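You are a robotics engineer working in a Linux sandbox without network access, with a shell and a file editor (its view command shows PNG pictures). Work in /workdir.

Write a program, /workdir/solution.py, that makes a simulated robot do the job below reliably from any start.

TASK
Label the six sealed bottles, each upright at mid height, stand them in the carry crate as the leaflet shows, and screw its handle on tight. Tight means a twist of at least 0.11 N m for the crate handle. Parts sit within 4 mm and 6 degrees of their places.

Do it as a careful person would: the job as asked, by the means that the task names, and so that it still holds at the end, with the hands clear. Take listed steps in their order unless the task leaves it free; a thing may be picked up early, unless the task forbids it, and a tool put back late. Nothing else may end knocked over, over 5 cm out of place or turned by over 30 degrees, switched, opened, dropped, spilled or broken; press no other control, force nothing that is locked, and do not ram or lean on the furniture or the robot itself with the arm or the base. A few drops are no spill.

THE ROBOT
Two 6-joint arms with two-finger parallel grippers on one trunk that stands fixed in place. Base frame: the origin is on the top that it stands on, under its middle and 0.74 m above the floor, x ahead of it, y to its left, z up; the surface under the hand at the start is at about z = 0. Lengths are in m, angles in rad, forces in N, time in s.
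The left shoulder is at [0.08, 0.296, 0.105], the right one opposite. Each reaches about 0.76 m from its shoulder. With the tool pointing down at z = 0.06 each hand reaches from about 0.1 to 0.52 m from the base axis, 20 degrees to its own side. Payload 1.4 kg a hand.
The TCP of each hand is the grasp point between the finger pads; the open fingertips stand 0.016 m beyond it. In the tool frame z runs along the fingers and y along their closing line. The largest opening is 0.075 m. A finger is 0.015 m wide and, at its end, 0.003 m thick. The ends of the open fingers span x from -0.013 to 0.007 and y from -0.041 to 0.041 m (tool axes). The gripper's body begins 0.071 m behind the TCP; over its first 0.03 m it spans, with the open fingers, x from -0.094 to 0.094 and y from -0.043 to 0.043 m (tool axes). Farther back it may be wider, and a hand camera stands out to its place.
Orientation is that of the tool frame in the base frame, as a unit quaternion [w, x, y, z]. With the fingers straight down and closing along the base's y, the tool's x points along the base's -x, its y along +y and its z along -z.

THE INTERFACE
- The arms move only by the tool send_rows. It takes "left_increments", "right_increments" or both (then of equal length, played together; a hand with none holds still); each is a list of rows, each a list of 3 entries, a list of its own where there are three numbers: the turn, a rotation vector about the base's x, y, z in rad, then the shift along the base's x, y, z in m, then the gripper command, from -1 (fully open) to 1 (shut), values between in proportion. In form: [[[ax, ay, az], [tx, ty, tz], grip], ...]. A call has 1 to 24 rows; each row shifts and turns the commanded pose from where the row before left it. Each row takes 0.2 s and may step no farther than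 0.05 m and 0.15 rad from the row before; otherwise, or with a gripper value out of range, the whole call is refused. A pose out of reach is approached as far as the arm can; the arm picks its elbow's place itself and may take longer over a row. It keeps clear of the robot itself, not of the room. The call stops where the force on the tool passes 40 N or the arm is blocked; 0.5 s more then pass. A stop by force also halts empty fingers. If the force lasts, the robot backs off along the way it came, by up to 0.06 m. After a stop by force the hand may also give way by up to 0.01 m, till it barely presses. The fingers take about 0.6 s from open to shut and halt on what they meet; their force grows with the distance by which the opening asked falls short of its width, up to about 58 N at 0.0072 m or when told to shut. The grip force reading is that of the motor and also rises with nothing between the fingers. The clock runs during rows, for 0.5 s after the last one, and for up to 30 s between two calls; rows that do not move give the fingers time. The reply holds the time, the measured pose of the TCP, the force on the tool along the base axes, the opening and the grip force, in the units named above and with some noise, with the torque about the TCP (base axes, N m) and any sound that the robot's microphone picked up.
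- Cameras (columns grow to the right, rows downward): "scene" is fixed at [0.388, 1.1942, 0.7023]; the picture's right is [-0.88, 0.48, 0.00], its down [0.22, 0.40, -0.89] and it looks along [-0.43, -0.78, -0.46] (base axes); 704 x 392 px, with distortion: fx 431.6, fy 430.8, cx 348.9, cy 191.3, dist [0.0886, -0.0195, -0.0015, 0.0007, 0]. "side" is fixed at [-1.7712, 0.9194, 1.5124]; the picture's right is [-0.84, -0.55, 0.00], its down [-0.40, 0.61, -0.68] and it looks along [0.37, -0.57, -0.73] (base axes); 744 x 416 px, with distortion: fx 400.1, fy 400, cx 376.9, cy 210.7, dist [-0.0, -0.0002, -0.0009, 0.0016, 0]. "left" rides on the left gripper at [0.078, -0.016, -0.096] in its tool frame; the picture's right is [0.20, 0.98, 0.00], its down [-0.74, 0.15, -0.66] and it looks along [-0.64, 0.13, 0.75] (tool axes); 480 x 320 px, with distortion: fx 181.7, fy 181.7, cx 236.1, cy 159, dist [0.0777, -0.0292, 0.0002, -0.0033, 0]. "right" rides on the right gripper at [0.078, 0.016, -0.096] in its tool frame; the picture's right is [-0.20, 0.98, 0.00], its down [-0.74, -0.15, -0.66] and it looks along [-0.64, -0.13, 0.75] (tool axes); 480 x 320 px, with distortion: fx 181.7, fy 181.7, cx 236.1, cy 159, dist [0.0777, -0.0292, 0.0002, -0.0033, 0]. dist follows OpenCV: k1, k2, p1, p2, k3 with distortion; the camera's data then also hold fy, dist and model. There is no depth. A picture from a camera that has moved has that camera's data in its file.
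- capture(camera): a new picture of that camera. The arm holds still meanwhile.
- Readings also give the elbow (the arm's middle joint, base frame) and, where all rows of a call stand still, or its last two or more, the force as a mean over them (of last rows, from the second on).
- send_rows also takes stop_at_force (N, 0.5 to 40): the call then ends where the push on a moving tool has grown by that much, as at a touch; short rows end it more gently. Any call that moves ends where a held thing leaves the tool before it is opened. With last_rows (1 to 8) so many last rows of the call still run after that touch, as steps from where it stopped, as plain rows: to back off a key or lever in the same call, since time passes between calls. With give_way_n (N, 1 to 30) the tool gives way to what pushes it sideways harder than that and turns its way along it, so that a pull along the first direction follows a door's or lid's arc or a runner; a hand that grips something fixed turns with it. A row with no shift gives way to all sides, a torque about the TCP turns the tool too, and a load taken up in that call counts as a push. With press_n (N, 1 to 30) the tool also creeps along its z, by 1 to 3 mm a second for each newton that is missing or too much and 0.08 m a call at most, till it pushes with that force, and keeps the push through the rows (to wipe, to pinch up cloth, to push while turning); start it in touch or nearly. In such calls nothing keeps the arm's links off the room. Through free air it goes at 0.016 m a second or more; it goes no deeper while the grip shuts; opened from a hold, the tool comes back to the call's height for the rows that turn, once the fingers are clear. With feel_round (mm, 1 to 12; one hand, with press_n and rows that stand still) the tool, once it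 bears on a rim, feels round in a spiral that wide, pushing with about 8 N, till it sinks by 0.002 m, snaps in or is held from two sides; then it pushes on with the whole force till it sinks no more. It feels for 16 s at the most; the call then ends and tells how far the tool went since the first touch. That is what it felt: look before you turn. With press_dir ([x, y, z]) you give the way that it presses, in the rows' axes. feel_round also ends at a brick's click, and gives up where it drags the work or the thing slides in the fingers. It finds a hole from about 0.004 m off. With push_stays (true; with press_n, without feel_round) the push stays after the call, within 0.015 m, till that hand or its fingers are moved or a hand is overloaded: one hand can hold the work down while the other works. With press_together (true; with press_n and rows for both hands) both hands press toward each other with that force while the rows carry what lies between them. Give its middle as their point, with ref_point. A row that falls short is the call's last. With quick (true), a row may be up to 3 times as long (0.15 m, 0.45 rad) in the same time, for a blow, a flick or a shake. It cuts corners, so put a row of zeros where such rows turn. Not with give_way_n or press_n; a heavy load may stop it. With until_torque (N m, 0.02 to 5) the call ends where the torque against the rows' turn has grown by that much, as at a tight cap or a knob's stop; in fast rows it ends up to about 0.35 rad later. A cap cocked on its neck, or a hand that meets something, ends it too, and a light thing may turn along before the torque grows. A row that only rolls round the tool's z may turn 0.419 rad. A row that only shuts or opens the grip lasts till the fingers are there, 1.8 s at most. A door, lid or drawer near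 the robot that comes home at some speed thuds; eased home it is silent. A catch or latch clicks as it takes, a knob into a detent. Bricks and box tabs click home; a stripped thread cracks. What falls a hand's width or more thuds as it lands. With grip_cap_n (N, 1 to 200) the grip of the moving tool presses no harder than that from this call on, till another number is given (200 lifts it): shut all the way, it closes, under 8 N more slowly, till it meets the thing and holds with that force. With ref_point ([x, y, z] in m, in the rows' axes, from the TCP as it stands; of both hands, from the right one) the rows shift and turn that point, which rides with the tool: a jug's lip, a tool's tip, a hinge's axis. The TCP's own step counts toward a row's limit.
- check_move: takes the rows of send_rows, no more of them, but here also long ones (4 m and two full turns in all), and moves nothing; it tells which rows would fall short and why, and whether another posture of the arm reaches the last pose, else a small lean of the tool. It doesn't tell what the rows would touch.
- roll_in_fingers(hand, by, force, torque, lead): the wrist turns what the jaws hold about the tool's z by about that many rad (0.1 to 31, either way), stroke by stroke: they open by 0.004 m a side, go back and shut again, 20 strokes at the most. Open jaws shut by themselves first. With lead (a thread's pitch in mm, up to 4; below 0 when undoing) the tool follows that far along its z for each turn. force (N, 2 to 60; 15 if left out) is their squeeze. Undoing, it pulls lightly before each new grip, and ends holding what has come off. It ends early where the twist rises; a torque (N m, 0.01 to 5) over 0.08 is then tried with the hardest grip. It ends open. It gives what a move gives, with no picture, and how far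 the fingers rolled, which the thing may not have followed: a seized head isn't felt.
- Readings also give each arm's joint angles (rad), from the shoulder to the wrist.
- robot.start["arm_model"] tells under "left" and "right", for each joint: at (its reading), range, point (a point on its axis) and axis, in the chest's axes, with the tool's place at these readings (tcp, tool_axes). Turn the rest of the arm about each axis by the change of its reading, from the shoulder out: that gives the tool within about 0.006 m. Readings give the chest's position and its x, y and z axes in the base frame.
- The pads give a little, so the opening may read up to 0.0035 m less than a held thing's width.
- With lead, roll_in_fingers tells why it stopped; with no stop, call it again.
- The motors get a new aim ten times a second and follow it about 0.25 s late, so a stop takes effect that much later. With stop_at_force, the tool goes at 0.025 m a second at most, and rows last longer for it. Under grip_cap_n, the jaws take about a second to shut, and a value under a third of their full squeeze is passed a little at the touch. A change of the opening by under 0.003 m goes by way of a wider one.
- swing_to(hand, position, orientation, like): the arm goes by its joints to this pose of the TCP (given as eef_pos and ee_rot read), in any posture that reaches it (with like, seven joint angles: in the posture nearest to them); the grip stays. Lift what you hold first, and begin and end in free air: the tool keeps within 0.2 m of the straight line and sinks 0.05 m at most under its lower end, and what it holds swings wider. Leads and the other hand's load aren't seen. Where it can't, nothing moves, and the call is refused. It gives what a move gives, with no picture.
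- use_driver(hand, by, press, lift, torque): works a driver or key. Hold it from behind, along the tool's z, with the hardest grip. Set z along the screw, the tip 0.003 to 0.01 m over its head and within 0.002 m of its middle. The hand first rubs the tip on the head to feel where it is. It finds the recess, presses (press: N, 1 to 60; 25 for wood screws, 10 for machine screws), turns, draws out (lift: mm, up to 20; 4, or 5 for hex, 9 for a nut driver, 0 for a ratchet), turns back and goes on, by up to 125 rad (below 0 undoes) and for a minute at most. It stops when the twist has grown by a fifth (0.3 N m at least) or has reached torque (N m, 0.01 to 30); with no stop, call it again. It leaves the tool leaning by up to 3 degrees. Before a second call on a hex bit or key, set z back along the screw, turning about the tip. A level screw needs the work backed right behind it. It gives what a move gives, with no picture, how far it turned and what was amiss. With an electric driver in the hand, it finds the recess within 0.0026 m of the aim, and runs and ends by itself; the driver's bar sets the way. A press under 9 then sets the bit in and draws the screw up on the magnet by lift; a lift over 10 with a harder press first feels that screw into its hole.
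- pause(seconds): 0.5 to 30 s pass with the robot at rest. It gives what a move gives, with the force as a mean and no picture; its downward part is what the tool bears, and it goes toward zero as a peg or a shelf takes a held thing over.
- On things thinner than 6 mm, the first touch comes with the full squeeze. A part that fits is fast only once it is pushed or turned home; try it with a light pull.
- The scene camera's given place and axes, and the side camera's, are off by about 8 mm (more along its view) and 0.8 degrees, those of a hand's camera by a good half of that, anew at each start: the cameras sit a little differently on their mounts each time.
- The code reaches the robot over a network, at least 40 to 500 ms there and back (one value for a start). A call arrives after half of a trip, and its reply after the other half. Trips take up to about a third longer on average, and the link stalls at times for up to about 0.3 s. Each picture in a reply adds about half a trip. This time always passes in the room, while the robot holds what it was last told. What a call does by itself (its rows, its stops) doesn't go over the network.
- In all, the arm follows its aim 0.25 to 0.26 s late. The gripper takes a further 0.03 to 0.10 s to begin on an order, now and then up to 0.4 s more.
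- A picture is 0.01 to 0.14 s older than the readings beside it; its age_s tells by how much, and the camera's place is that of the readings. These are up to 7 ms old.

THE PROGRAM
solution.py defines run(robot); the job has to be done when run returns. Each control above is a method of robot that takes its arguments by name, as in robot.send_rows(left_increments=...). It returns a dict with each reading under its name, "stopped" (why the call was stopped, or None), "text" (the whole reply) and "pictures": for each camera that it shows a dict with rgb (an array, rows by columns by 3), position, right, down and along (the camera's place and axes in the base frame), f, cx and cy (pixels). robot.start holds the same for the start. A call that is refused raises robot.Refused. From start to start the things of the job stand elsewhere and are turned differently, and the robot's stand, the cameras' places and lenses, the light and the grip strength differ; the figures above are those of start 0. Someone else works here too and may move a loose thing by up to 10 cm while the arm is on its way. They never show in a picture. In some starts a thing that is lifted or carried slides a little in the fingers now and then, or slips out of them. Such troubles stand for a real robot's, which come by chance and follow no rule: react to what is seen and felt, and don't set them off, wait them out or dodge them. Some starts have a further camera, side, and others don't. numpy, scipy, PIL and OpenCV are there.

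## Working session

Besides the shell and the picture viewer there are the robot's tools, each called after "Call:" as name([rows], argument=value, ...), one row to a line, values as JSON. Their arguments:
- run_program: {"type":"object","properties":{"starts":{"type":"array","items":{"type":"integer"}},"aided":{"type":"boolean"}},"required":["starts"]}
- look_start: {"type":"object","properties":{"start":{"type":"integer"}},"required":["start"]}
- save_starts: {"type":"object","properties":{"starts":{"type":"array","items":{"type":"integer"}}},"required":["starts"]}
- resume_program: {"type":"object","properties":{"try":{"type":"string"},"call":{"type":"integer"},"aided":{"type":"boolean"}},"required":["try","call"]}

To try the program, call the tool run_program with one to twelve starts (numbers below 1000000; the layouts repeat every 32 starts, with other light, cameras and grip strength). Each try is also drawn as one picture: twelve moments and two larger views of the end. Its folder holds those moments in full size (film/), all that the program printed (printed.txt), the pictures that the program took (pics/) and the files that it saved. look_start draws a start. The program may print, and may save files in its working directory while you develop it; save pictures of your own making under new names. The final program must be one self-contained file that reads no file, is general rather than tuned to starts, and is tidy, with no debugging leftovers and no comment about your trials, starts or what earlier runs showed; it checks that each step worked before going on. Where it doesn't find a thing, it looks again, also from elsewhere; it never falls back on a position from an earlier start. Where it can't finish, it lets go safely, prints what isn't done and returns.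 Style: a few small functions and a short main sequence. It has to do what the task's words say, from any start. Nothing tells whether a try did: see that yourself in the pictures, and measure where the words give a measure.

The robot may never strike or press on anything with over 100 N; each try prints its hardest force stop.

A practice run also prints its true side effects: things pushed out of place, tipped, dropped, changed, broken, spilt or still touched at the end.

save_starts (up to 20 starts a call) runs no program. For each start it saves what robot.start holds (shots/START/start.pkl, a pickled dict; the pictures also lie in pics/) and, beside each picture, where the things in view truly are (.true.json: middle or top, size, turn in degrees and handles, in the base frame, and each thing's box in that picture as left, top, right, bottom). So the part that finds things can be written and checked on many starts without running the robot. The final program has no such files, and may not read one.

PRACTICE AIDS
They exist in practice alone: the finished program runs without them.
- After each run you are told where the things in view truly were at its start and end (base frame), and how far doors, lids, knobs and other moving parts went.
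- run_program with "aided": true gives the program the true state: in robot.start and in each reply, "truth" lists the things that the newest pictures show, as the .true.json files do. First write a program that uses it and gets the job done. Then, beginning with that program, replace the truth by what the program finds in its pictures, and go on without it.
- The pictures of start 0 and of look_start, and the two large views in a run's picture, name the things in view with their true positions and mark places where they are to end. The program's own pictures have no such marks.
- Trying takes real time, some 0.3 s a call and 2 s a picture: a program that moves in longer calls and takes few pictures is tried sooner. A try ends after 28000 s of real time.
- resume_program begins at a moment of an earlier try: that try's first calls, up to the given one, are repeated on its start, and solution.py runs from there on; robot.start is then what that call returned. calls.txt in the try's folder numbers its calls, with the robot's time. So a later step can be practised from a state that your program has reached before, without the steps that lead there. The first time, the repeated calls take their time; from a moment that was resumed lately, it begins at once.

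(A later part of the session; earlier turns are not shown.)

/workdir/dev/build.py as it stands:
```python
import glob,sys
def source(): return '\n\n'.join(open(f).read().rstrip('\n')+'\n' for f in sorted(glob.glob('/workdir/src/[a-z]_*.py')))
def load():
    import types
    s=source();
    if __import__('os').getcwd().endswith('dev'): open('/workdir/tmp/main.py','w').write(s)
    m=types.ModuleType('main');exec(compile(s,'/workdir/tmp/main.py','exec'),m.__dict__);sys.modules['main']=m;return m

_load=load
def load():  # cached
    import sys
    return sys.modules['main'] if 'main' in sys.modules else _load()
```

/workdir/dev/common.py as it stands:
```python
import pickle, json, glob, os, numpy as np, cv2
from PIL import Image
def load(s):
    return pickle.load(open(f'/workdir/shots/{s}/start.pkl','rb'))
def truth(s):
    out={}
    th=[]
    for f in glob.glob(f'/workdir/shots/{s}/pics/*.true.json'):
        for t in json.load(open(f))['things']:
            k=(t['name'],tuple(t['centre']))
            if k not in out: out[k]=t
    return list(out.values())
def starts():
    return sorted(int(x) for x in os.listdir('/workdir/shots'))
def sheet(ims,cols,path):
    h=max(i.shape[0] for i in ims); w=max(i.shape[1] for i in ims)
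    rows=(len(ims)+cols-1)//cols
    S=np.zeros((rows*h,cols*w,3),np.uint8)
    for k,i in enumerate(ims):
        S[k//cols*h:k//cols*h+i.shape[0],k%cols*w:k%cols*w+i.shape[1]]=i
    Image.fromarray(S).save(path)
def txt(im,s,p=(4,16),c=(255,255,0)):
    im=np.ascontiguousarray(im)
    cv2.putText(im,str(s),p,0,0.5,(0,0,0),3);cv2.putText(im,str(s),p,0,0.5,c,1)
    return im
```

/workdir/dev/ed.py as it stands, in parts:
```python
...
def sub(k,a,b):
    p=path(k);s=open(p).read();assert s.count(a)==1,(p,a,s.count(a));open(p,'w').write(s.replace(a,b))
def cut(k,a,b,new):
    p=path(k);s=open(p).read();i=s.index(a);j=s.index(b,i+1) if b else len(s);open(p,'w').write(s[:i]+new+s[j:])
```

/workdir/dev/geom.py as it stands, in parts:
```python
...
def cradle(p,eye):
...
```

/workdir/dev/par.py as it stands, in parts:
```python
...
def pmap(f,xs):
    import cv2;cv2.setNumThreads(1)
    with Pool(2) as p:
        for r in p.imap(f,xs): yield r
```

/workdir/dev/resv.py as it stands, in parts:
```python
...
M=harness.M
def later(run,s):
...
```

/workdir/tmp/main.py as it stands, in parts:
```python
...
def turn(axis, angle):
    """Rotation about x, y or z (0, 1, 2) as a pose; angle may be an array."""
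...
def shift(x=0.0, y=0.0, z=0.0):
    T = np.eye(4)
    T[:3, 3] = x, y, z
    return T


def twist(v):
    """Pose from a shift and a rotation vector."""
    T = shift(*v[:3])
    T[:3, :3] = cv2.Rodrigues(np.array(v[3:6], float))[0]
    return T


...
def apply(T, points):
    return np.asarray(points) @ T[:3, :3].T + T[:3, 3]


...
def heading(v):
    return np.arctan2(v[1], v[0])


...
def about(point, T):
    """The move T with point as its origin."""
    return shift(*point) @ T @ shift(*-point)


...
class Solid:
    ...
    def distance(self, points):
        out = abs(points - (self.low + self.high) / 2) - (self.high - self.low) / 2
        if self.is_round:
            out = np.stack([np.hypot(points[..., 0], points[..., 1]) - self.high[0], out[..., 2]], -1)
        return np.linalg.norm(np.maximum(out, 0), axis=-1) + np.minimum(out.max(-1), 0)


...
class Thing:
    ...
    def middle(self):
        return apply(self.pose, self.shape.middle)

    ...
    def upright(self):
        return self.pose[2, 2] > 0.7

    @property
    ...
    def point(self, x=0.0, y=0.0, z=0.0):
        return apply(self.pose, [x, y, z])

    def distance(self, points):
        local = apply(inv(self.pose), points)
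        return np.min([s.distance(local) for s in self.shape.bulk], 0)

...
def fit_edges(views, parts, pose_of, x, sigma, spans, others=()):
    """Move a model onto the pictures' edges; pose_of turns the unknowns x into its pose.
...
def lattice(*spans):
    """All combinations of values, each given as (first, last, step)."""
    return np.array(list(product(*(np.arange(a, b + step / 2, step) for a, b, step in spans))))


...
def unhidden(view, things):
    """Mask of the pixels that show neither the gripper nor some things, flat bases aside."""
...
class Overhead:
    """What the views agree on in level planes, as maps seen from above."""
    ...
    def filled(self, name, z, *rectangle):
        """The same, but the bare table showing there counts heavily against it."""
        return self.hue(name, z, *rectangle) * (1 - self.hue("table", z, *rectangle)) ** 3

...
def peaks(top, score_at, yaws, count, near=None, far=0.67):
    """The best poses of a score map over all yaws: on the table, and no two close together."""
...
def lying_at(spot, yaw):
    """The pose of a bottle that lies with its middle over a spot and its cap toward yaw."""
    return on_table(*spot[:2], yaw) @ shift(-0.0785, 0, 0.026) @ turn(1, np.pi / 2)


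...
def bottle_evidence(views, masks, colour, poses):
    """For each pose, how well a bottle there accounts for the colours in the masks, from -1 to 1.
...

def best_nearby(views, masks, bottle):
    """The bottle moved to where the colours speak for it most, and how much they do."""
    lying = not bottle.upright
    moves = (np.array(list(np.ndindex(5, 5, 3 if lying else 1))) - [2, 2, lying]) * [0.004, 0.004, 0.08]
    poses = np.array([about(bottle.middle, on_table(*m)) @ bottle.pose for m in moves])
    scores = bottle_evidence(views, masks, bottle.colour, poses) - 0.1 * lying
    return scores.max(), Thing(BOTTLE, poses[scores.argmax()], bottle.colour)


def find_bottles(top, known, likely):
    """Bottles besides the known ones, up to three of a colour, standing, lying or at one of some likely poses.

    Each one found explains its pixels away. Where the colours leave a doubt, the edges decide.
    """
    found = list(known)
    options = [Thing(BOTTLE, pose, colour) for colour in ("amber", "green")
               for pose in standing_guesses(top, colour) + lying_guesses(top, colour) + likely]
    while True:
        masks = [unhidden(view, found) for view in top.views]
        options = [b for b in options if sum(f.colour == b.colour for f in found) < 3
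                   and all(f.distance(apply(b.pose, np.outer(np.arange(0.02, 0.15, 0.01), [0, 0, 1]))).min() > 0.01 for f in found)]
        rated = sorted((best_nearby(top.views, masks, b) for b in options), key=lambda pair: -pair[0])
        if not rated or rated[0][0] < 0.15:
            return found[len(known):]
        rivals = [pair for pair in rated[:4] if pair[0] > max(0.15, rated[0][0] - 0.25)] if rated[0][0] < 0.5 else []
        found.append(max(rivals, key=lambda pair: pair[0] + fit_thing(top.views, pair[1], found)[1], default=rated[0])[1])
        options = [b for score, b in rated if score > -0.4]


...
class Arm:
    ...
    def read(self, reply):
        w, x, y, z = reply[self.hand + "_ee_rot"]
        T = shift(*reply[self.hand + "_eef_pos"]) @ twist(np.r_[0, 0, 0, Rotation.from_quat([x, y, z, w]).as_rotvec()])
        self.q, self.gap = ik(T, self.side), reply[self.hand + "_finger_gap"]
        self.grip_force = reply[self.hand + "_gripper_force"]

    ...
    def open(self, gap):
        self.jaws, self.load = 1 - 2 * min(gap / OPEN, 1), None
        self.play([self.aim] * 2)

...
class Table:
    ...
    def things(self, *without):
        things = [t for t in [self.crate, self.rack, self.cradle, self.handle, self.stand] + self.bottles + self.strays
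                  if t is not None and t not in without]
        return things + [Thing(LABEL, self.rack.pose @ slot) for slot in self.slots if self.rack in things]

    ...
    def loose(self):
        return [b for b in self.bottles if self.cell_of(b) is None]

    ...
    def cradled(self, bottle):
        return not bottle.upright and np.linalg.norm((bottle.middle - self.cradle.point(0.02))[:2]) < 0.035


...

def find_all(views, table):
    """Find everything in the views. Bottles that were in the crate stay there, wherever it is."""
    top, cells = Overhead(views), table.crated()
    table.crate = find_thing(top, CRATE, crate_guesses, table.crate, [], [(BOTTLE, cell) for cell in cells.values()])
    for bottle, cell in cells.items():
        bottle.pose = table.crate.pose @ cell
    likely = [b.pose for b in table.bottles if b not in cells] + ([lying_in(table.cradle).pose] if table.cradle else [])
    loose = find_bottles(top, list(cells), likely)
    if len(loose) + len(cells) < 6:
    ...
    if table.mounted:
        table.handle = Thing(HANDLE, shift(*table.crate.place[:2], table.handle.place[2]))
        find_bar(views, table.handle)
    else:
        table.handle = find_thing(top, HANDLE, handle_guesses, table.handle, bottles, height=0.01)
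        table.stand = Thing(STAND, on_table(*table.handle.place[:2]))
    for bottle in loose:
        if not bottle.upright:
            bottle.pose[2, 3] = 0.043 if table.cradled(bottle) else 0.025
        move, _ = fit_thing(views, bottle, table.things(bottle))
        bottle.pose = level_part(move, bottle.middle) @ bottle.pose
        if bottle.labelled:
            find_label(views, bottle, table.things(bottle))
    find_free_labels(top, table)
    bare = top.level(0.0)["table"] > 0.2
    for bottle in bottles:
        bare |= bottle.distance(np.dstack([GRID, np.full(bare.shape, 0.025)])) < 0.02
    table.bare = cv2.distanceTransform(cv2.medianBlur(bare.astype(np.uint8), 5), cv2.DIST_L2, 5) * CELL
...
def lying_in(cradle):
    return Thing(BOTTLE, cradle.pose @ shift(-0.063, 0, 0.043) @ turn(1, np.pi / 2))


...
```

```bash
cd /workdir; cat src/k_crate.py src/l_handle.py; grep -n "survey\|PRINT" runs/047_start64003/log.txt | cut -c1-150; cat dev/sur.py dev/resv.py
```

```text
# ------------------------------------------------------------------- crate

CRATE_PITCH = 15
# A bottle's way into a cell: its bottom's shift toward the side it leans to and its height (mm), its lean (degrees).
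ENTRY = [(-5, 78, 15), (-5, 54, 15), (-5, 45, 15), (-5, 39, 15), (4, 35, 15), (3, 27, 8), (1, 17, 4), (0, 8, 2), (0, 0, 0)]
# How far (mm) the hand may trail each of the later ones before the bottle counts as stuck.
TRAIL = (7, 7, 7.5, 11, 13, 13, 11)
RETRIES = np.array([[0, 0], [0, 4], [0, -4], [-7, 0], [7, 0], [-5, 6], [-5, -6], [5, 6], [5, -6]]) * MM


def row_of(table, colour):
    """The numbers of the cells for a colour. Amber takes the row toward the robot, unless a row is begun."""
    begun = [(table.cell_of(b) < 3) == (b.colour == "amber") for b in table.bottles if table.cell_of(b) is not None]
    amber_first = begun[0] if begun else table.crate.pose[0, 1] < 0
    return range(3) if amber_first == (colour == "amber") else range(3, 6)


def grip_yaw(table, bottle):
    """From where to grip a standing bottle so that its label looks outward when the hand faces the crate."""
    cell = table.crate.pose @ CELLS[row_of(table, bottle.colour)[1]]
    return bearing(cell[:3, 3]) + heading(bottle.pose[:3, 0]) - heading(cell[:3, 0])


def way_in(arm, cell, side, load):
    """The tool's poses for the ENTRY into a cell; the low edge of the leaning bottom finds the opening."""
    frame = shift(*cell[:3, 3]) @ turn(2, side)
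    upright = inv(frame) @ cell @ inv(load.pose)
    return [arm.eased(frame @ shift(s * MM, 0, z * MM) @ turn(1, lean * DEG) @ upright,
                      apply(frame, [0, 0, max(z * MM, 0.03)]), 4 * DEG) for s, z, lean in ENTRY]


def entry_plan(arm, cell, pitch, aside, side):
    """Bring a bottle to a cell from a side; its grip has a pitch and is turned aside from facing the cell."""
    cap = apply(cell, [0, 0, CAP_HEIGHT])
    load = as_load(Thing(BOTTLE, cell), tool_pose(cap, bearing(cap) + aside, pitch))
    path = way_in(arm, cell, side, load)
    look = arm.eased(shift(0.07 * np.cos(side), 0.07 * np.sin(side)) @ path[0])
    clear = arm.eased(path[-1] @ shift(z=-0.045))
    return Plan(cell=cell, side=side, look=look, load=load,
                legs=[([look], CAP_GAP, load), (path[::2], CAP_GAP, None), ([path[-1], clear], 0.042, None)])


def open_sides(table, cell):
    """The directions in which no crated bottle stands beside a cell, those toward the arm first."""
    gaps = np.array([b.place - cell[:3, 3] for b in table.crated()] + [[1, 1, 0]])[:, :2]
    for side in bearing(cell[:3, 3]) + np.pi + ASIDE * 1.25:
        lane = np.outer(np.arange(0, 0.1, 0.01), [np.cos(side), np.sin(side)])
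        if np.linalg.norm(gaps[:, None] - lane, axis=2).min() > 0.054:
            yield side


def crate_plans(arm, table, bottles, number):
    """Ways to take one of some standing bottles to a cell with its label outward."""
    cell, fixed = table.crate.pose @ CELLS[number], table.things(table.crate, *table.loose())
    for pitch, aside in product((CRATE_PITCH, 19, 24), ASIDE[:7] * 0.75):
        entries = (entry_plan(arm, cell, pitch * DEG, aside, side) for side in open_sides(table, cell))
        for entry in islice((e for e in entries if room_for(arm, e.legs, fixed) > 0.005), 2):
            for bottle in bottles:
                pick = pick_plan(arm, bottle, bottle.pose @ inv(entry.load.pose))
                if arm.reaches(pick.ready, pick.grip, pick.lifted):
                    yield Plan(pick=pick, entry=entry, number=number, legs=pick.legs + entry.legs)


def lower_in(arm, path):
    """Go down a way in with a light shiver. If the bottle sticks, go back up and tell so."""
    for k, trail in enumerate(TRAIL, 1):
        poses = straight(path[k - 1], path[k], 0.002)
        arm.play([arm.joints(T) + 0.3 * SHIVER * (-1) ** n for n, T in enumerate(poses)] + [arm.joints(path[k])])
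        if arm.pose[2, 3] - path[k][2, 3] > trail * MM:
            arm.glide(*path[k - 1::-1], step=0.006)
            return False
    return True


def put_in_crate(arm, table, plan):
    bottle, entry = plan.pick.bottle, plan.entry
    for attempt, offset in enumerate(RETRIES):
        if attempt % 3 == 0:
            if attempt:
                arm.glide(entry.look, step=0.01)
            else:
                arm.travel(entry.look, table.things(bottle))
                arm.settle(entry.look, tries=1)
            view = arm.look()
            if set_down_if_slid(arm, table, view):
                return
            cell = table.crate.pose @ CELLS[plan.number]
            cell = locate_crate(arm, view, table) @ cell
        path = way_in(arm, shift(*apply(turn(2, entry.side), [*offset, 0])) @ cell, entry.side, arm.load)
        arm.glide(path[0], step=0.01)
        arm.settle(path[1], 0.001)
        if lower_in(arm, path[1:]):
            break
    else:
        arm.glide(path[0], entry.look, step=0.01)
        raise Setback("the bottle does not go into its cell")
    arm.glide(shift(z=-0.003) @ path[-1], step=0.004)
    bottle.pose = table.crate.pose @ CELLS[plan.number]
    arm.open(0.042)
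    arm.glide(arm.eased(path[-1] @ shift(z=-0.045)), step=0.01)


def locate_crate(arm, view, table):
    """Locate the crate together with the bottles in it."""
    crated = table.crated()
    others = table.things(table.crate, arm.load.thing, *crated)
    move = locate(arm, view, table.crate, others, [(CRATE, np.eye(4))] + [(BOTTLE, cell) for cell in crated.values()])
    for bottle, cell in crated.items():
        bottle.pose = table.crate.pose @ cell
    return move


def crating_step(arm, table):
    """Do the next piece of filling the crate, far cells first. Tells whether there was one."""
    taken = [table.cell_of(b) for b in table.bottles]
    empty = [n for n in range(6) if n not in taken]
    if not empty:
        return False
    number = max(empty, key=lambda n: reach((table.crate.pose @ CELLS[n])[:3, 3]))
    bottles = [b for b in table.loose() if number in row_of(table, b.colour)]
    bottles.sort(key=lambda b: np.linalg.norm(b.middle - table.crate.place))
    blocked = []
    for plan in crate_plans(arm, table, [b for b in bottles if b.upright and b.spin_known], number):
        if room_for(arm, plan.pick.legs, table.things(*table.loose())) > 0.002:
            plan.in_way = in_way(arm, plan.legs, [b for b in table.loose() if b is not plan.pick.bottle], 0.007)
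            if not plan.in_way:
                pick_up(arm, table, plan.pick)
                put_in_crate(arm, table, plan)
                return True
            blocked.append(plan)
    plan = min(blocked, key=lambda p: len(p.in_way), default=Plan(in_way=[], legs=[]))
    if not move_bottle(arm, table, plan.in_way + bottles, plan.legs):
        raise Setback("no bottle can be got at")
    return True
# ------------------------------------------------------------------ handle

ENGAGED, PRELOAD = 0.052, 0.012
FORK, STROKE, SLACK = 0.028, 100 * DEG, 20 * DEG
TWIST, PRY, SAG = 0.2, 6.0, 0.0025
PECKS = np.array(sorted(([3.2 * i + 1.6 * j, 2.8 * j, 0] for i in range(-5, 6) for j in range(-3, 4)),
                        key=lambda offset: np.hypot(offset[0], 1.2 * offset[1]))) * MM


def way_to_stud(arm, crate, load, yaw):
    """The tool's poses that lower the held handle's foot toward the stud; high up the handle may lean."""
    feet = [crate.point(z=height) for height in (0.18, 0.155, 0.13, 0.11, 0.09, 0.07)]
    return [arm.eased(shift(*foot) @ turn(2, yaw) @ inv(load.pose), foot, max(2 * DEG, 4 * (foot[2] - 0.08))) for foot in feet]


def draw_plan(arm, handle, quarter, slack, pitch):
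    """Grip the bar across or by its ends, with the middle of the pads, and draw the handle from its stand."""
    bar, (gap, width) = handle.point(z=BAR), ((0.045, 0.015), (OPEN, 0.058))[quarter % 2]
    turned = about(bar, turn(2, slack)) @ handle.pose
    yaw = heading(turned[:3, 0]) + quarter * np.pi / 2
    grip = tool_pose(apply(on_table(*bar[:2], yaw), [-0.01 * np.sin(pitch), 0, bar[2]]), yaw, pitch)
    ready, drawn = arm.eased(shift(z=0.03) @ grip @ shift(z=-0.02)), shift(z=0.034) @ grip
    lifted, load = arm.eased(shift(z=0.02) @ drawn), as_load(handle, grip, turned)
    aside = about(polar(0, 0, 0), turn(2, -0.075 / reach(bar))) @ ready
    return Plan(aside=aside, ready=ready, grip=grip, drawn=drawn, lifted=lifted, load=load, gap=gap, width=width,
                legs=[([aside, ready, grip], gap, None), ([drawn], width, None), ([lifted], width, load)])


def draw_plans(arm, handle):
    quarters = sorted(range(4), key=lambda q: abs(wrap(heading(handle.pose[:3, 0]) + q * np.pi / 2 - bearing(handle.place))))
    for slack, pitch, quarter in product((0, 15, -15), (24, 30, 37, 44, 52, 60), quarters[:2]):
        yield draw_plan(arm, handle, quarter, slack * DEG, pitch * DEG)


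def take_handle(arm, table, plan):
    """The bar is seen almost level, so it takes two views to find its distance."""
    handle, views = table.handle, []
    go_to(arm, table, plan.aside, plan.gap)
    for pose in (plan.aside, plan.ready):
        arm.settle(pose, tries=1)
        views.append(arm.look())
    move = locate(arm, views[1], handle, table.things(handle), more=views[:1])
    arm.settle(arm.eased(move @ plan.ready), tries=1)
    arm.settle(move @ plan.grip)
    arm.take(plan.load, plan.width, FIRM, [move @ plan.drawn, arm.eased(move @ plan.lifted)], 0.004)


def grip_pitch(pose):
    """How far the fingers point forward of a thing's axis, given its pose in tool axes."""
    return np.arctan2(-pose[0, 2], -pose[2, 2])


def pivot_plan(arm, spot, wanted):
    """With the handle's foot on a spot, the hand swings round the bar till the handle has the wanted pose in it."""
    held = inv(arm.load.pose)
    standing = on_table(*spot[:2], bearing(spot) - facing(held))
    path = [standing @ held, *straight(standing @ held, standing @ inv(wanted), 0.004)]
    hover, clear = (arm.eased(shift(z=0.025) @ T) for T in (path[0], path[-1]))
    return Plan(hover=hover, path=path, clear=clear, legs=[([hover, *path[::4], clear], arm.gap, None)])


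def pivot_handle(arm, table, pitch):
    """Let the held handle turn in the fingers till their grip has a pitch."""
    wanted, others = turn(1, pitch - grip_pitch(arm.load.pose)) @ arm.load.pose, table.things(table.handle)
    plan = choose(arm, (pivot_plan(arm, spot, wanted) for spot in free_spots(arm, table, [table.handle])), others)
    if plan is None:
        raise Setback("no room to take the handle anew")
    arm.travel(plan.hover, others)
    touching = shift(z=0.012 - arm.sink(shift(z=0.012) @ plan.path[0], 0.028))
    arm.glide(shift(z=-PRELOAD) @ touching @ plan.path[0], step=0.004)
    arm.squeeze(4)
    arm.glide(*(shift(z=-PRELOAD) @ touching @ T for T in plan.path), shift(z=0.004) @ touching @ plan.path[-1], step=0.003)
    arm.squeeze(FIRM)
    arm.load.pose = wanted
    arm.glide(plan.clear, step=0.006)


def check_handle(arm, view, swing):
    """Measure the held handle. Tells whether its foot is in view; without it, a swing cannot be told."""
    before = arm.load.pose
    check_load(arm, view, swing)
    beyond = past_foot(view, view.tool @ arm.load.pose, np.arange(8.5, 13, 0.5))
    seen = view.shows(beyond).sum() >= 3 and share(view, "red", beyond) < 0.2
    if not seen:
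        arm.load.pose = before
    return seen


def make_handy(arm, table):
    """A far handle has to be gripped at a steep pitch, which hides its foot from the camera."""
    over_stud = table.crate.point(z=0.072 + BAR)
    pitch = np.arccos(-arm.eased(tool_pose(over_stud, bearing(over_stud), 20 * DEG))[2, 2])
    for _ in range(4 if grip_pitch(arm.load.pose) > 33 * DEG else 0):
        pivot_handle(arm, table, pitch)
        if not check_handle(arm, arm.look(), 21):
            arm.load.pose = turn(1, 10 * DEG) @ arm.load.pose
        elif grip_pitch(arm.load.pose) > pitch - 2.5 * DEG:
            return


def stud_plan(arm, crate, side):
    """Look at the crate from a side, then lower the held handle between the rows."""
    yaw, back = bearing(crate.place) - facing(inv(arm.load.pose)), bearing(crate.place) + side
    path = way_to_stud(arm, crate, arm.load, yaw)
    look = arm.eased(shift(-0.135 * np.cos(back), -0.135 * np.sin(back), 0.01) @ path[-1])
    return Plan(look=look, yaw=yaw, legs=[([look, path[0]], arm.gap, arm.load), (path, arm.gap, None)])


def peck(arm, hover, offsets, deepest):
    """Lower the held handle here and there, till its foot goes in, but not too deep. Tells whether it did."""
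    for offset in offsets:
        top = shift(*offset) @ hover
        arm.settle(top, 0.001, 2)
        depth = arm.sink(top, 0.017)
        if depth > 0.0115:
            depth = arm.sink(shift(z=-0.017) @ top, 0.013) + 0.017
            if depth < deepest:
                arm.glide(shift(z=-depth) @ top, step=0.004)
                return True
        arm.glide(top, step=0.008)
    return False


def feel_for_stud(arm, table, plan, offsets):
    """The handle's foot sinks a little on the stud, more when it slips over it, most on the bridge beside it."""
    handle, crate = table.handle, table.crate
    view = go_to(arm, table, plan.look, None, handle)
    check_handle(arm, view, 15)
    path = way_to_stud(arm, crate, arm.load, plan.yaw)
    move = shift(*SAG * unit(crate.place - [*BASE, 0])) @ locate_crate(arm, view, table)
    path = [arm.eased(move @ T) for T in path]
    along = crate.pose[:3, 0] * np.sign(crate.pose[:3, 0] @ path[-1][:3, 2])
    beside = [arm.eased(shift(*-0.028 * along) @ T) for T in path]
    arm.travel(beside[0], table.things(handle))
    arm.glide(*beside[1:], step=0.008)
    arm.settle(beside[-1], 0.002)
    bridge = arm.sink(beside[-1], 0.033)
    arm.glide(beside[-1], step=0.008)
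    found = peck(arm, shift(z=0.023 - bridge) @ path[-1], apply(turn(2, heading(along)), offsets), 0.0216)
    if not found:
        arm.glide(*beside[::-1], step=0.008)
    return found


def mount_handle(arm, table):
    plan = choose(arm, (stud_plan(arm, table.crate, side * DEG) for side in (0, 25, -25, 50, -50)), table.things(table.handle), -0.004)
    if plan is None:
        raise Setback("the stud is out of reach")
    if not any(feel_for_stud(arm, table, plan, PECKS[:count] + [x * MM, y * MM, 0])
               for count, x, y in ((19, 0, 0), (19, 1.6, 0.9), (31, 1.6, -0.9))):
        raise Setback("the handle does not go onto its stud")
    table.handle.pose = on_table(*table.crate.place[:2], heading((arm.pose @ arm.load.pose)[:3, 0])) @ shift(z=ENGAGED)
    table.mounted = True
    arm.open(arm.load.gap)
    arm.glide(arm.eased(shift(z=0.045) @ arm.target), step=0.008)


def stroke_plan(arm, handle, pitch):
    """The half-open fingers straddle the bar and turn it clockwise, like a fork."""
    bar = handle.point(z=BAR + 0.001)
    across = wrap(2 * (bearing(bar) - heading(handle.pose[:3, 0]) + 30 * DEG)) / 2 - 30 * DEG
    first = max(np.arctan2(np.sin(across) * np.cos(pitch), np.cos(across)), -STROKE)
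    poses = [tool_pose(bar, bearing(bar), pitch, roll) for roll in np.linspace(first, STROKE, 5)]
    over = [arm.eased(shift(z=0.045) @ T) for T in (poses[0], poses[-1])]
    return Plan(pitch=pitch, first=first, entry=poses[0], over=over[0], legs=[(poses + over, 0.045, None)])


def turn_bar(arm, entry, angle):
    """Roll the hand slowly by an angle. Tells whether it stalled: the twist rose, or the bar pries the fingers apart."""
    for part in np.array_split(np.arange(0.02, angle, 0.02), int(angle / 0.48) + 1):
        stopped = arm.play([arm.joints(entry @ turn(2, roll)) for roll in part], until_torque=TWIST)
        if stopped or arm.grip_force > PRY:
            return not stopped or "torque" in stopped
    return False


def tighten(arm, table):
    """One stroke on the handle."""
    handle = table.handle
    plan = choose(arm, (stroke_plan(arm, handle, pitch * DEG) for pitch in (18, 22, 27, 32, 38)), table.things(handle), -0.004)
    if plan is None:
        raise Setback("the handle is out of reach")
    view = go_to(arm, table, plan.over, 0.045)
    if not handle.confirmed:
        find_bar([view], handle)
    move = locate(arm, view, handle, table.bottles)
    plan = stroke_plan(arm, handle, plan.pitch)
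    arm.glide(plan.over)
    entry = shift(z=apply(move, handle.middle)[2] - handle.middle[2]) @ plan.entry
    arm.settle(entry, 0.002)
    arm.open(FORK)
    table.stalls = table.stalls + 1 if turn_bar(arm, entry, STROKE - plan.first) else 0
    handle.pose[:3, :3] = turn(2, heading(np.cross(arm.pose[:3, 1], [0, 0, 1])) + SLACK)[:3, :3]
    arm.open(0.045)
    arm.glide(arm.eased(shift(z=0.045) @ arm.target), step=0.015)


def handle_step(arm, table):
    """Do the next piece of screwing on the handle. Tells whether there was one."""
    if table.tight:
        return False
    if not table.mounted:
        plan = choose(arm, draw_plans(arm, table.handle), table.things(table.handle), 0.001)
        if plan is None:
            raise Setback("the handle cannot be got at")
        take_handle(arm, table, plan)
        make_handy(arm, table)
        mount_handle(arm, table)
    else:
        tighten(arm, table)
    return True
2:[3 t6] survey
34:   71 PRINT setback: forced drop prop
36:[74 t138] survey
81:   149 PRINT setback: stopped in row 7 (left hand): the held thing left the tool; the commanded pose is now the measured one
83:[152 t283] survey
167:   299 PRINT setback: a thing is not where it was
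169:[302 t634] survey
209:   372 PRINT setback: forced drop wall
211:[375 t770] survey
246:   429 PRINT setback: the grip missed
"""all recorded surveys with cached calibration"""
from par import *
from dv import *
import re
def surveys(runs=None):
    out=[]
    for d in sorted(glob.glob('/workdir/runs/0*_start*')):
        r=int(os.path.basename(d)[:3])
        if r<31 or (runs and r not in runs) or not os.path.exists(d+'/rec.pkl'): continue
        if r==31: out.append((d,0));continue
        if not os.path.exists(d+'/log.txt'): continue
        t=open(d+'/log.txt').read()
        if os.path.exists(d+'/states.pkl') and pickle.load(open(d+'/states.pkl','rb'))[2]: continue
        out+=[(d,int(m)) for m in re.findall(r'\[(\d+) t\d+\] survey\n   offsets',t)]
    return out
def cached(): return [('/workdir/runs/%s_start%s'%tuple(f[:-4].split('_')[1:3]),int(f[:-4].split('_')[3])) for f in sorted(os.listdir('/workdir/tmp')) if f.startswith('sv_')]
def name(k): return os.path.basename(k[0]).replace('_start',':')+':%d'%k[1]
def load(k):
    f='/workdir/tmp/sv_%s.pkl'%name(k).replace(':','_')
    if not os.path.exists(f):
        C=[c for c in captures(pickle.load(open(k[0]+'/rec.pkl','rb'))) if c['k']>k[1]][:16 if '031_' in k[0] else 19]
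        V=[View(c['pic'],c['gap']) for c in C];off,mount=calibrate(V)
        pickle.dump(([(c['pic'],c['gap']) for c in C],[v.tool for v in V],off,mount,alltruth(C)),open(f,'wb'))
    P,tools,off,mount,T=pickle.load(open(f,'rb'));V=[View(*p) for p in P]
    for v,o in zip(V,tools): v.place(o,mount)
    return V,T,off,mount
if __name__=='__main__':
    S=surveys();print(len(S))
    def one(k): load(k);return name(k)
    print(*pmap(one,S))
"""resv.py run start... : every later survey of a run again, from the state before it"""
from show import *
import re,glob
M=harness.M
def later(run,s):
    d=rundir(run,s);L=pickle.load(open(d+'/rec.pkl','rb'));st,notes,base=pickle.load(open(d+'/states.pkl','rb'));C=captures(L)
    for n in map(int,re.findall(r'\[(\d+) t\d+\] survey\n   offsets',open(d+'/log.txt').read())):
        ks=[k for k in st if k<=n]
        if not ks or n-max(ks)>40: continue
        arm,table=harness.loads(st[max(ks)]);cs=[c for c in C if c['k']>n][:19]
        f=f'/workdir/tmp/rv_{run}_{s}_{n}.pkl';V=[View(c['pic'],c['gap']) for c in cs];white_balance(V)
        if not os.path.exists(f): m=calibrate(V)[1];pickle.dump((m,[v.tool for v in V]),open(f,'wb'))
        m,tools=pickle.load(open(f,'rb'))
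        for v,t in zip(V,tools): v.place(t,m)
        yield n,V,table,alltruth(cs)
if __name__=='__main__':
    bn=M.best_nearby;fb=M.find_bottles
    def find_bottles(top,known,likely):
        r=fb(top,known,likely)
        print('  ',[(b.colour[0],(1000*b.middle).astype(int).tolist(),round(bn(top.views,[unhidden(v,[o for o in r+known if o is not b]) for v in top.views],b)[0],2)) for b in r]);return r
    M.find_bottles=find_bottles
    for s in sys.argv[2:]:
        for n,V,table,T in later(int(sys.argv[1]),s):
            print(s,n);M.find_all(V,table);print('   slots',len(table.slots),'strays',[(1000*l.place).astype(int) for l in table.strays],[b.labelled for b in table.bottles])
```

```bash
cd /workdir/dev; cp -r ../src ../src_bak_047; cat > /tmp/q6.py <<'E'
import glob,re,numpy as np,collections
H=collections.defaultdict(list)
for d in sorted(glob.glob('/workdir/runs/04[3-7]_*')):
    try: T=open(d+'/log.txt').read().split('\n')
    except: continue
    step=''
    for l in T:
        if l.startswith('['): step=l.split('] ')[1].split()[0]
        g=re.search(r'(\d+) fit bottle views 1 .*hits ([\d.]+) .*tilt (\d+)',l)
        if g: H[step].append((float(g[2]),d[14:].replace('_start',':'),int(g[1]),int(g[3])))
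for k,v in H.items():
    v.sort();print(k,len(v),'median',v[len(v)//2][0],v[:7])
E
python /tmp/q6.py; grep -v "share\|views 19\|fit label views\|settle\|offsets" ../runs/047_start64011/log.txt | cut -c1-220 | awk '/^\[3[5-9][0-9] /{p=1} p' | head -32; cat dv.py | head -60; cat par.py; ls ../tmp | grep -c "^sv_"; ls ../tmp | grep "^rv_"
```

```text
pick_up 138 median 0.56 [(0.17, '045:400006', 439, 0), (0.34, '045:700009', 583, 0), (0.39, '047:64010', 314, 0), (0.4, '045:700009', 653, 0), (0.4, '046:32012', 44, 0), (0.4, '047:64010', 221, 0), (0.4, '047:64011', 494, 0)]
set_label 66 median 0.54 [(0.24, '047:64003', 282, 118), (0.36, '043:900051', 85, 90), (0.36, '043:900051', 252, 90), (0.37, '043:400055', 190, 90), (0.37, '045:400006', 378, 82), (0.38, '047:64010', 365, 90), (0.39, '043:900051', 192, 90)]
press_label 138 median 0.5 [(0.26, '047:64003', 297, 118), (0.28, '047:64003', 291, 118), (0.31, '045:400029', 321, 90), (0.31, '045:700009', 203, 90), (0.34, '043:400055', 84, 90), (0.35, '045:400007', 392, 85), (0.37, '043:400055', 256, 97)]
raise_up 73 median 0.51 [(0.18, '047:64003', 299, 118), (0.34, '045:700009', 211, 90), (0.36, '043:400055', 86, 90), (0.36, '043:900051', 100, 90), (0.37, '043:400063', 99, 90), (0.37, '043:900051', 209, 90), (0.37, '045:400030', 45, 90)]
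stand_down 75 median 0.55 [(0.22, '045:400006', 412, 0), (0.23, '043:700040', 160, 0), (0.25, '047:64010', 329, 0), (0.38, '045:400030', 469, 0), (0.39, '045:400030', 347, 0), (0.41, '047:64010', 397, 0), (0.42, '045:700009', 409, 0)]
carry_level 3 median 0.53 [(0.49, '043:900051', 166, 90), (0.53, '043:700040', 45, 90), (0.54, '043:400063', 44, 90)]
[352 t683] pinch_label
   358 sink 0.028 0.0066
   365 gap 40.0 > 40.0
   pinched cover 8.5 over 2.5 room 14.0
[365 t715] set_label r 0.14 az 0
   367 load [2.6 0.  1.5] [-0.  3.  0.] err [-5.3  0.4] z 101.0 tilt 3 yaw 179.5/179.0
   367 fit bottle views 1 move [-4.1  0.9  0.1] rot [-0.1  0.  -3. ] hits 0.52 err [-1.2 -0.7] z 43.0 tilt 90 yaw -93.4/-3.0
   371 STOP stopped in row 2 (left hand): the held thing left the tool; the commanded pose is now the measured one 
[374 t733] press_label r 0.14 az 1
   376 fit bottle views 1 move [-1.3 -4.2 -0.1] rot [ 0.1 -0.  -0.3] hits 0.47 err [-2.5 -4.9] z 43.0 tilt 90 yaw 86.3/-3.0
   382 fit bottle views 1 move [0.5 3.9 0.9] rot [-0.   0.   0.2] hits 0.54 err [-2. -1.] z 43.0 tilt 90 yaw -93.5/-3.0
   382 label 76.0 true height 75.2 spin err 1.1 radial 21.5
   pressed [([0.207, 0.305, 0.064], 13, 177.0)]
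[382 t751] raise_up
   384 fit bottle views 1 move [-0.2  0.2  1.1] rot [-0.1  0.   0.7] hits 0.58 err [-2.2 -0.8] z 43.0 tilt 90 yaw -2.6/-3.0
   388 gap 32.7 > 32.1
   390 load [13.3  0.1 -5.2] [-0.   2.6  0. ] err [-0.1  4. ] z 129.0 tilt 23 yaw 77.8/-78.0
[390 t767] stand_down r 0.14 az 0
   393 load [ 0.4 -0.2 -0.6] [ 0.2  0.1 -0. ] err [-2.2  0.8] z 98.0 tilt 2 yaw 116.8/-37.0
   399 fit bottle views 1 move [ 3.3 -7.   0.9] rot [-0.2  0.4 -0. ] hits 0.50 err [ 0.6 -1.9] z 79.0 tilt 0 yaw 116.5/-38.0
   399 label 75.3 true height 75.5 spin err 1.9 radial 21.5
[399 t786] pick_up
   401 fit bottle views 1 move [-1.1  1.1 -0.3] rot [0.2 0.4 0. ] hits 0.60 err [3.  4.1] z 79.0 tilt 0 yaw 0.0/109.0
   406 gap 31.9 > 31.9
[406 t802] lay_in_cradle r 0.37 az 48
   409 load [ 1.   0.1 -4.2] [ 0.1 -0.8 -0. ] err [0.2 1.7] z 113.0 tilt 44 yaw -136.9/-20.0
   409 fit cradle views 1 move [-1.9 -1.2 -0.2] rot [ 0.   0.  -2.8] hits 0.64 err [-0.9  3.7] z 18.0 tilt 0 yaw -93.2/-93.0
[416 t826] take_label
   426 gap 37.0 > 37.0
FORCED cap
   429 PRINT setback: forced drop cap
[429 t855] let_go
import build;M=build.load()
from main import *
import pickle,glob,os,time
from common import sheet,txt
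np.set_printoptions(precision=2,suppress=True,linewidth=170)
def rundir(run,s=None): return sorted(glob.glob(f'/workdir/runs/{run:03d}_start{"*" if s is None else s}'))[0]
def rlog(run,s=None): return pickle.load(open(rundir(run,s)+'/rec.pkl','rb'))
def captures(L):
    out=[];last=L[0][2]
    for k,(n,kw,r) in enumerate(L):
        if n=='capture': out.append(dict(k=k,pic=r['pictures'][kw['camera']],gap=last['left_finger_gap'],truth=r.get('truth') or [],r=last))
        else: last=r
    return out
def alltruth(C): return list({(t['name'],tuple(np.round(t['centre'],2))):t for c in C for t in c['truth']}.values())
SV={int(d.split('start')[1]):d for d in sorted(glob.glob('/workdir/runs/031_*')+glob.glob('/workdir/runs/036_*'))}
def sviews(s,fresh=False):
    C=captures(pickle.load(open(SV[s]+'/rec.pkl','rb')))[:len(OUTLOOKS)];V=[View(c['pic'],c['gap']) for c in C];f=f'/workdir/tmp/cal3_{s}.pkl'
    if fresh or not os.path.exists(f):
        off,mount=calibrate(V);pickle.dump((off,mount,[v.tool for v in V]),open(f,'wb'))
    off,mount,own=pickle.load(open(f,'rb'))
    for v,o in zip(V,own): v.place(o,mount)
    return V,alltruth(C),off,mount
def tpose(t,dy=0): return on_table(*t['centre'][:2],(t['yaw']+dy)*DEG)
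def named(T,n): return [t for t in T if t['name']==n]
def overlay(v,pts=(),sc=2,crop=None,mask=False,cols=((255,0,255),(0,255,0),(255,255,0),(0,255,255))):
    im=v.rgb.copy()
    if mask: im[v.clear<.5]//=2
    im=cv2.resize(im,None,fx=sc,fy=sc,interpolation=cv2.INTER_CUBIC)
    for k,P in enumerate(pts):
        if len(P)==0: continue
        for u in (v.project(P[:,:3]) if P.shape[1]>2 else P): cv2.circle(im,tuple((((u+.5)*sc-.5)*8).round().astype(int).tolist()),7,cols[k%len(cols)],-1,16,3)
    im=im[::-1,::-1]
    if crop: im=im[int(crop[1]*sc):int(crop[3]*sc),int(crop[0]*sc):int(crop[2]*sc)]
    return np.ascontiguousarray(im)
def vis_edges(v,shape,T,others=()):
    E=carried(T,shape.edges(apply(inv(T),v.eye)));return E[v.shows(E[:,:3],others)]
import os
os.environ['OMP_NUM_THREADS']=os.environ['OPENBLAS_NUM_THREADS']='1'
from multiprocessing import Pool
def pmap(f,xs):
    import cv2;cv2.setNumThreads(1)
    with Pool(2) as p:
        for r in p.imap(f,xs): yield r
127
rv_43_400032_87.pkl
rv_43_400055_264.pkl
rv_43_400055_319.pkl
rv_43_400055_384.pkl
rv_43_700040_162.pkl
rv_43_700040_411.pkl
rv_43_700040_461.pkl
rv_43_700040_509.pkl
rv_43_800047_372.pkl
rv_45_400005_314.pkl
rv_45_400005_363.pkl
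rv_45_400005_71.pkl
rv_45_400006_441.pkl
rv_45_400006_549.pkl
rv_45_400030_189.pkl
```

```bash
cd /workdir/dev; cat > /tmp/e1.py <<'E'
from ed import *
sub('b','''        return self.pose[2, 2] > 0.7
''','''        return self.pose[2, 2] > (0.97 if self.shape is BOTTLE else 0.7)
''')
sub('d','''def find_bottles(top, known, likely):
    """Bottles besides the known ones, up to three of a colour, standing, lying or at one of some likely poses.

    Each one found explains its pixels away. Where the colours leave a doubt, the edges decide.
    """
''','''def best_leaning(top, colour, ways):
    """Breed the best pose of a bottle at any slant from rows of (its middle, yaw, tilt). Gives it as best_nearby does."""
    rng = np.random.default_rng(0)
    for spread in (1, 0.7, 0.45, 0.3, 0.2, 0):
        ways[:, 4] = tilts = np.clip(ways[:, 4], 20 * DEG, 150 * DEG)
        ways[:, 2] = np.maximum(ways[:, 2], 0.021 * np.sin(tilts) + 0.075 * abs(np.cos(tilts)))
        poses = turn(2, ways[:, 3]) @ turn(1, tilts) @ shift(*-BOTTLE.middle)
        poses[:, :3, 3] += ways[:, :3]
        scores = bottle_evidence(top.views, top.masks, colour, poses)
        ways = np.repeat(ways[np.argsort(-scores)[:30]], 10, 0)
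        ways += spread * rng.normal(size=ways.shape) * [0.012, 0.012, 0.012, 0.2, 0.2]
    return scores.max() - 0.12, Thing(BOTTLE, poses[scores.argmax()], colour)


def leaning_guess(top, colour):
    """A fallen bottle may come to rest on something. The maps have to leave out the bottles that are known."""
    spots = [pose[:3, 3] + [0, 0, z] for z in (0.03, 0.06)
             for pose in peaks(top, lambda _: top.filled(colour, z, (-8, 8), (-8, 8)), [0.0], 3, far=0.55)]
    slants = lattice((0, 345, 15), (25, 130, 15)) * DEG
    middles = 0.02 * (turn(2, slants[:, 0]) @ turn(1, slants[:, 1]))[:, :3, 2]
    return best_leaning(top, colour, np.vstack([np.c_[spot + middles, slants] for spot in spots]))


def find_bottles(top, known, likely):
    """Bottles besides the known ones, up to three of a colour: standing, lying, at one of some likely poses or fallen since.

    Each one found explains its pixels away. Where the colours leave a doubt, the edges decide.
    """
''')
cut('d','''        masks = [unhidden(view, found) for view in top.views]''','''        if not rated or''','''        rest = Overhead(top.views, found)
        wanted = [colour for colour in ("amber", "green") if sum(f.colour == colour for f in found) < 3]
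        rated = [best_nearby(rest, b) for b in options if b.colour in wanted and not any(overlap(b, f) for f in found)]
        if likely and all(score < 0.5 for score, _ in rated):
            guesses = [leaning_guess(rest, colour) for colour in wanted]
            rated += [(score, b) for score, b in guesses if not any(overlap(b, f) for f in found)]
        rated.sort(key=lambda pair: -pair[0])
''')
sub('d','''def best_nearby(views, masks, bottle):''','''def overlap(bottle, other, room=0.01):
    """Whether a bottle's axis has less than some room from another thing."""
    return other.distance(apply(bottle.pose, np.outer(np.arange(0.02, 0.15, 0.01), [0, 0, 1]))).min() < room


def best_nearby(top, bottle):''')
sub('d','bottle_evidence(views, masks, bottle.colour, poses) - 0.1 * lying','bottle_evidence(top.views, top.masks, bottle.colour, poses) - 0.1 * lying')
sub('f','''        return not bottle.upright and np.linalg.norm((bottle.middle - self.cradle.point(0.02))[:2]) < 0.035
''','''        pose = inv(self.cradle.pose) @ bottle.pose
        return pose[0, 2] > 0.97 and (abs(apply(pose, BOTTLE.middle) - [0.02, 0, 0.043]) < [0.03, 0.012, 0.012]).all()

    def on_cradle(self):
        """The bottles that take up room which one in the cradle needs."""
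        return [b for b in self.loose() if overlap(lying_in(self.cradle), b, 0.028)]
''')
sub('f','''def find_all(views, table):''','''def rest_pose(views, table, bottle):
    """How a bottle that doesn't stand lies: level on the table or in the cradle, or slanting on something."""
    others, axis = table.things(bottle), bottle.pose[:3, 2]
    way = np.r_[bottle.middle, heading(axis), np.arccos(axis[2])]
    bred = best_leaning(Overhead(views, [b for b in others if b.shape is BOTTLE]), bottle.colour, way[None])[1]
    fits = (fit_edges(views, [(BOTTLE, np.eye(4))], lambda x: about(start.middle, twist(x)) @ start.pose, np.zeros(6),
                      [0.01] * 3 + [0.1] * 3, (5, 4, 3, 2, 1.5, 1.5), others) for start in (bottle, bred))
    fitted = Thing(BOTTLE, max(fits, key=lambda pair: pair[1])[0])
    level = lying_at(fitted.middle, heading(fitted.pose[:3, 2]))
    if table.cradled(fitted):
        return shift(z=0.018) @ level
    return level if fitted.middle[2] < 0.032 and abs(fitted.pose[2, 2]) < 0.1 else fitted.pose


def find_all(views, table):''')
sub('f','''            bottle.pose[2, 3] = 0.043 if table.cradled(bottle) else 0.025
''','''            bottle.pose, bottle.spin_known = rest_pose(views, table, bottle), False
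''')
sub('d','shift(-0.0785, 0, 0.026)','shift(-0.0785, 0, 0.025)')
E
cat ed.py; PYTHONPATH=. python /tmp/e1.py; cat > ../dev/fall.py <<'E'
"""fall.py run:start ... later surveys: bottles against the truth"""
from par import *
from resv import *
import time
def one(a):
    run,s=a.split(':');out=[]
    for n,V,table,T in later(int(run),s):
        t0=time.time()
        try: M.find_all(V,table)
        except M.Setback as e: out.append(f'{a}:{n} {e}');continue
        B=[t for t in T if t['name']=='sealed bottle'];r=[]
        for b in table.bottles:
            t=min(B,key=lambda t:np.linalg.norm(t['centre']-b.middle));e=1000*(b.middle-t['centre']);tl=np.arccos(b.pose[2,2])/DEG
            if np.linalg.norm(e)>9 or t['tilt']>5 or tl>5: r.append(f"{e.round().astype(int)} tilt {tl:.0f}/{t['tilt']} z{1000*t['centre'][2]:.0f}{' C'*int(table.cradled(b))}{' L'*b.labelled}{' spin'*b.spin_known}")
        out.append(f'{a}:{n} {time.time()-t0:.0f}s '+' | '.join(r))
    return '\n'.join(out)
for r in pmap(one,sys.argv[1:]): print(r)
E
sed -i 's/if not ks or n-max(ks)>40: continue/if not ks or n-max(ks)>45: continue/' resv.py; time python fall.py 47:64003 45:400005 45:400030 43:900051
```

```text
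import glob
def path(k): return glob.glob(f'/workdir/src/{k}_*.py')[0]
def sub(k,a,b):
    p=path(k);s=open(p).read();assert s.count(a)==1,(p,a,s.count(a));open(p,'w').write(s.replace(a,b))
def cut(k,a,b,new):
    p=path(k);s=open(p).read();i=s.index(a);j=s.index(b,i+1) if b else len(s);open(p,'w').write(s[:i]+new+s[j:])
47:64003:74 14s [ 7  7 -1] tilt 0/0 z79 | [-1  3  0] tilt 90/90 z43 C
47:64003:152 16s [ 6  8 -1] tilt 0/0 z79 | [ 8  4 -1] tilt 0/0 z79 | [ 9  8 -1] tilt 0/0 z79 | [12  5 -1] tilt 0/0 z79 | [ 2  3 -3] tilt 70/70 z56 L
47:64003:302 19s [ 5  9 -1] tilt 0/0 z79 | [10  7 -1] tilt 0/0 z79 | [ 1  3 -2] tilt 117/118 z52 L | [0 3 0] tilt 74/72 z54 L
47:64003:375 22s [ 9  4 -1] tilt 0/0 z79 | [ 0  2 -2] tilt 107/107 z39 L | [ 3  3 -4] tilt 64/65 z53 | [ 1  3 -2] tilt 99/99 z29 L spin
45:400005:71 14s [-1  1  0] tilt 90/90 z43 C
45:400005:314 23s [-1  1  0] tilt 90/90 z43 C
45:400005:363 24s [-2  1  0] tilt 90/90 z43 C
45:400030:189 18s 
43:900051:106 18s [0 0 0] tilt 90/90 z25 | [-2  1  0] tilt 90/90 z43 C L spin
real	1m41.550s
user	3m4.858s
sys	0m0.879s
```

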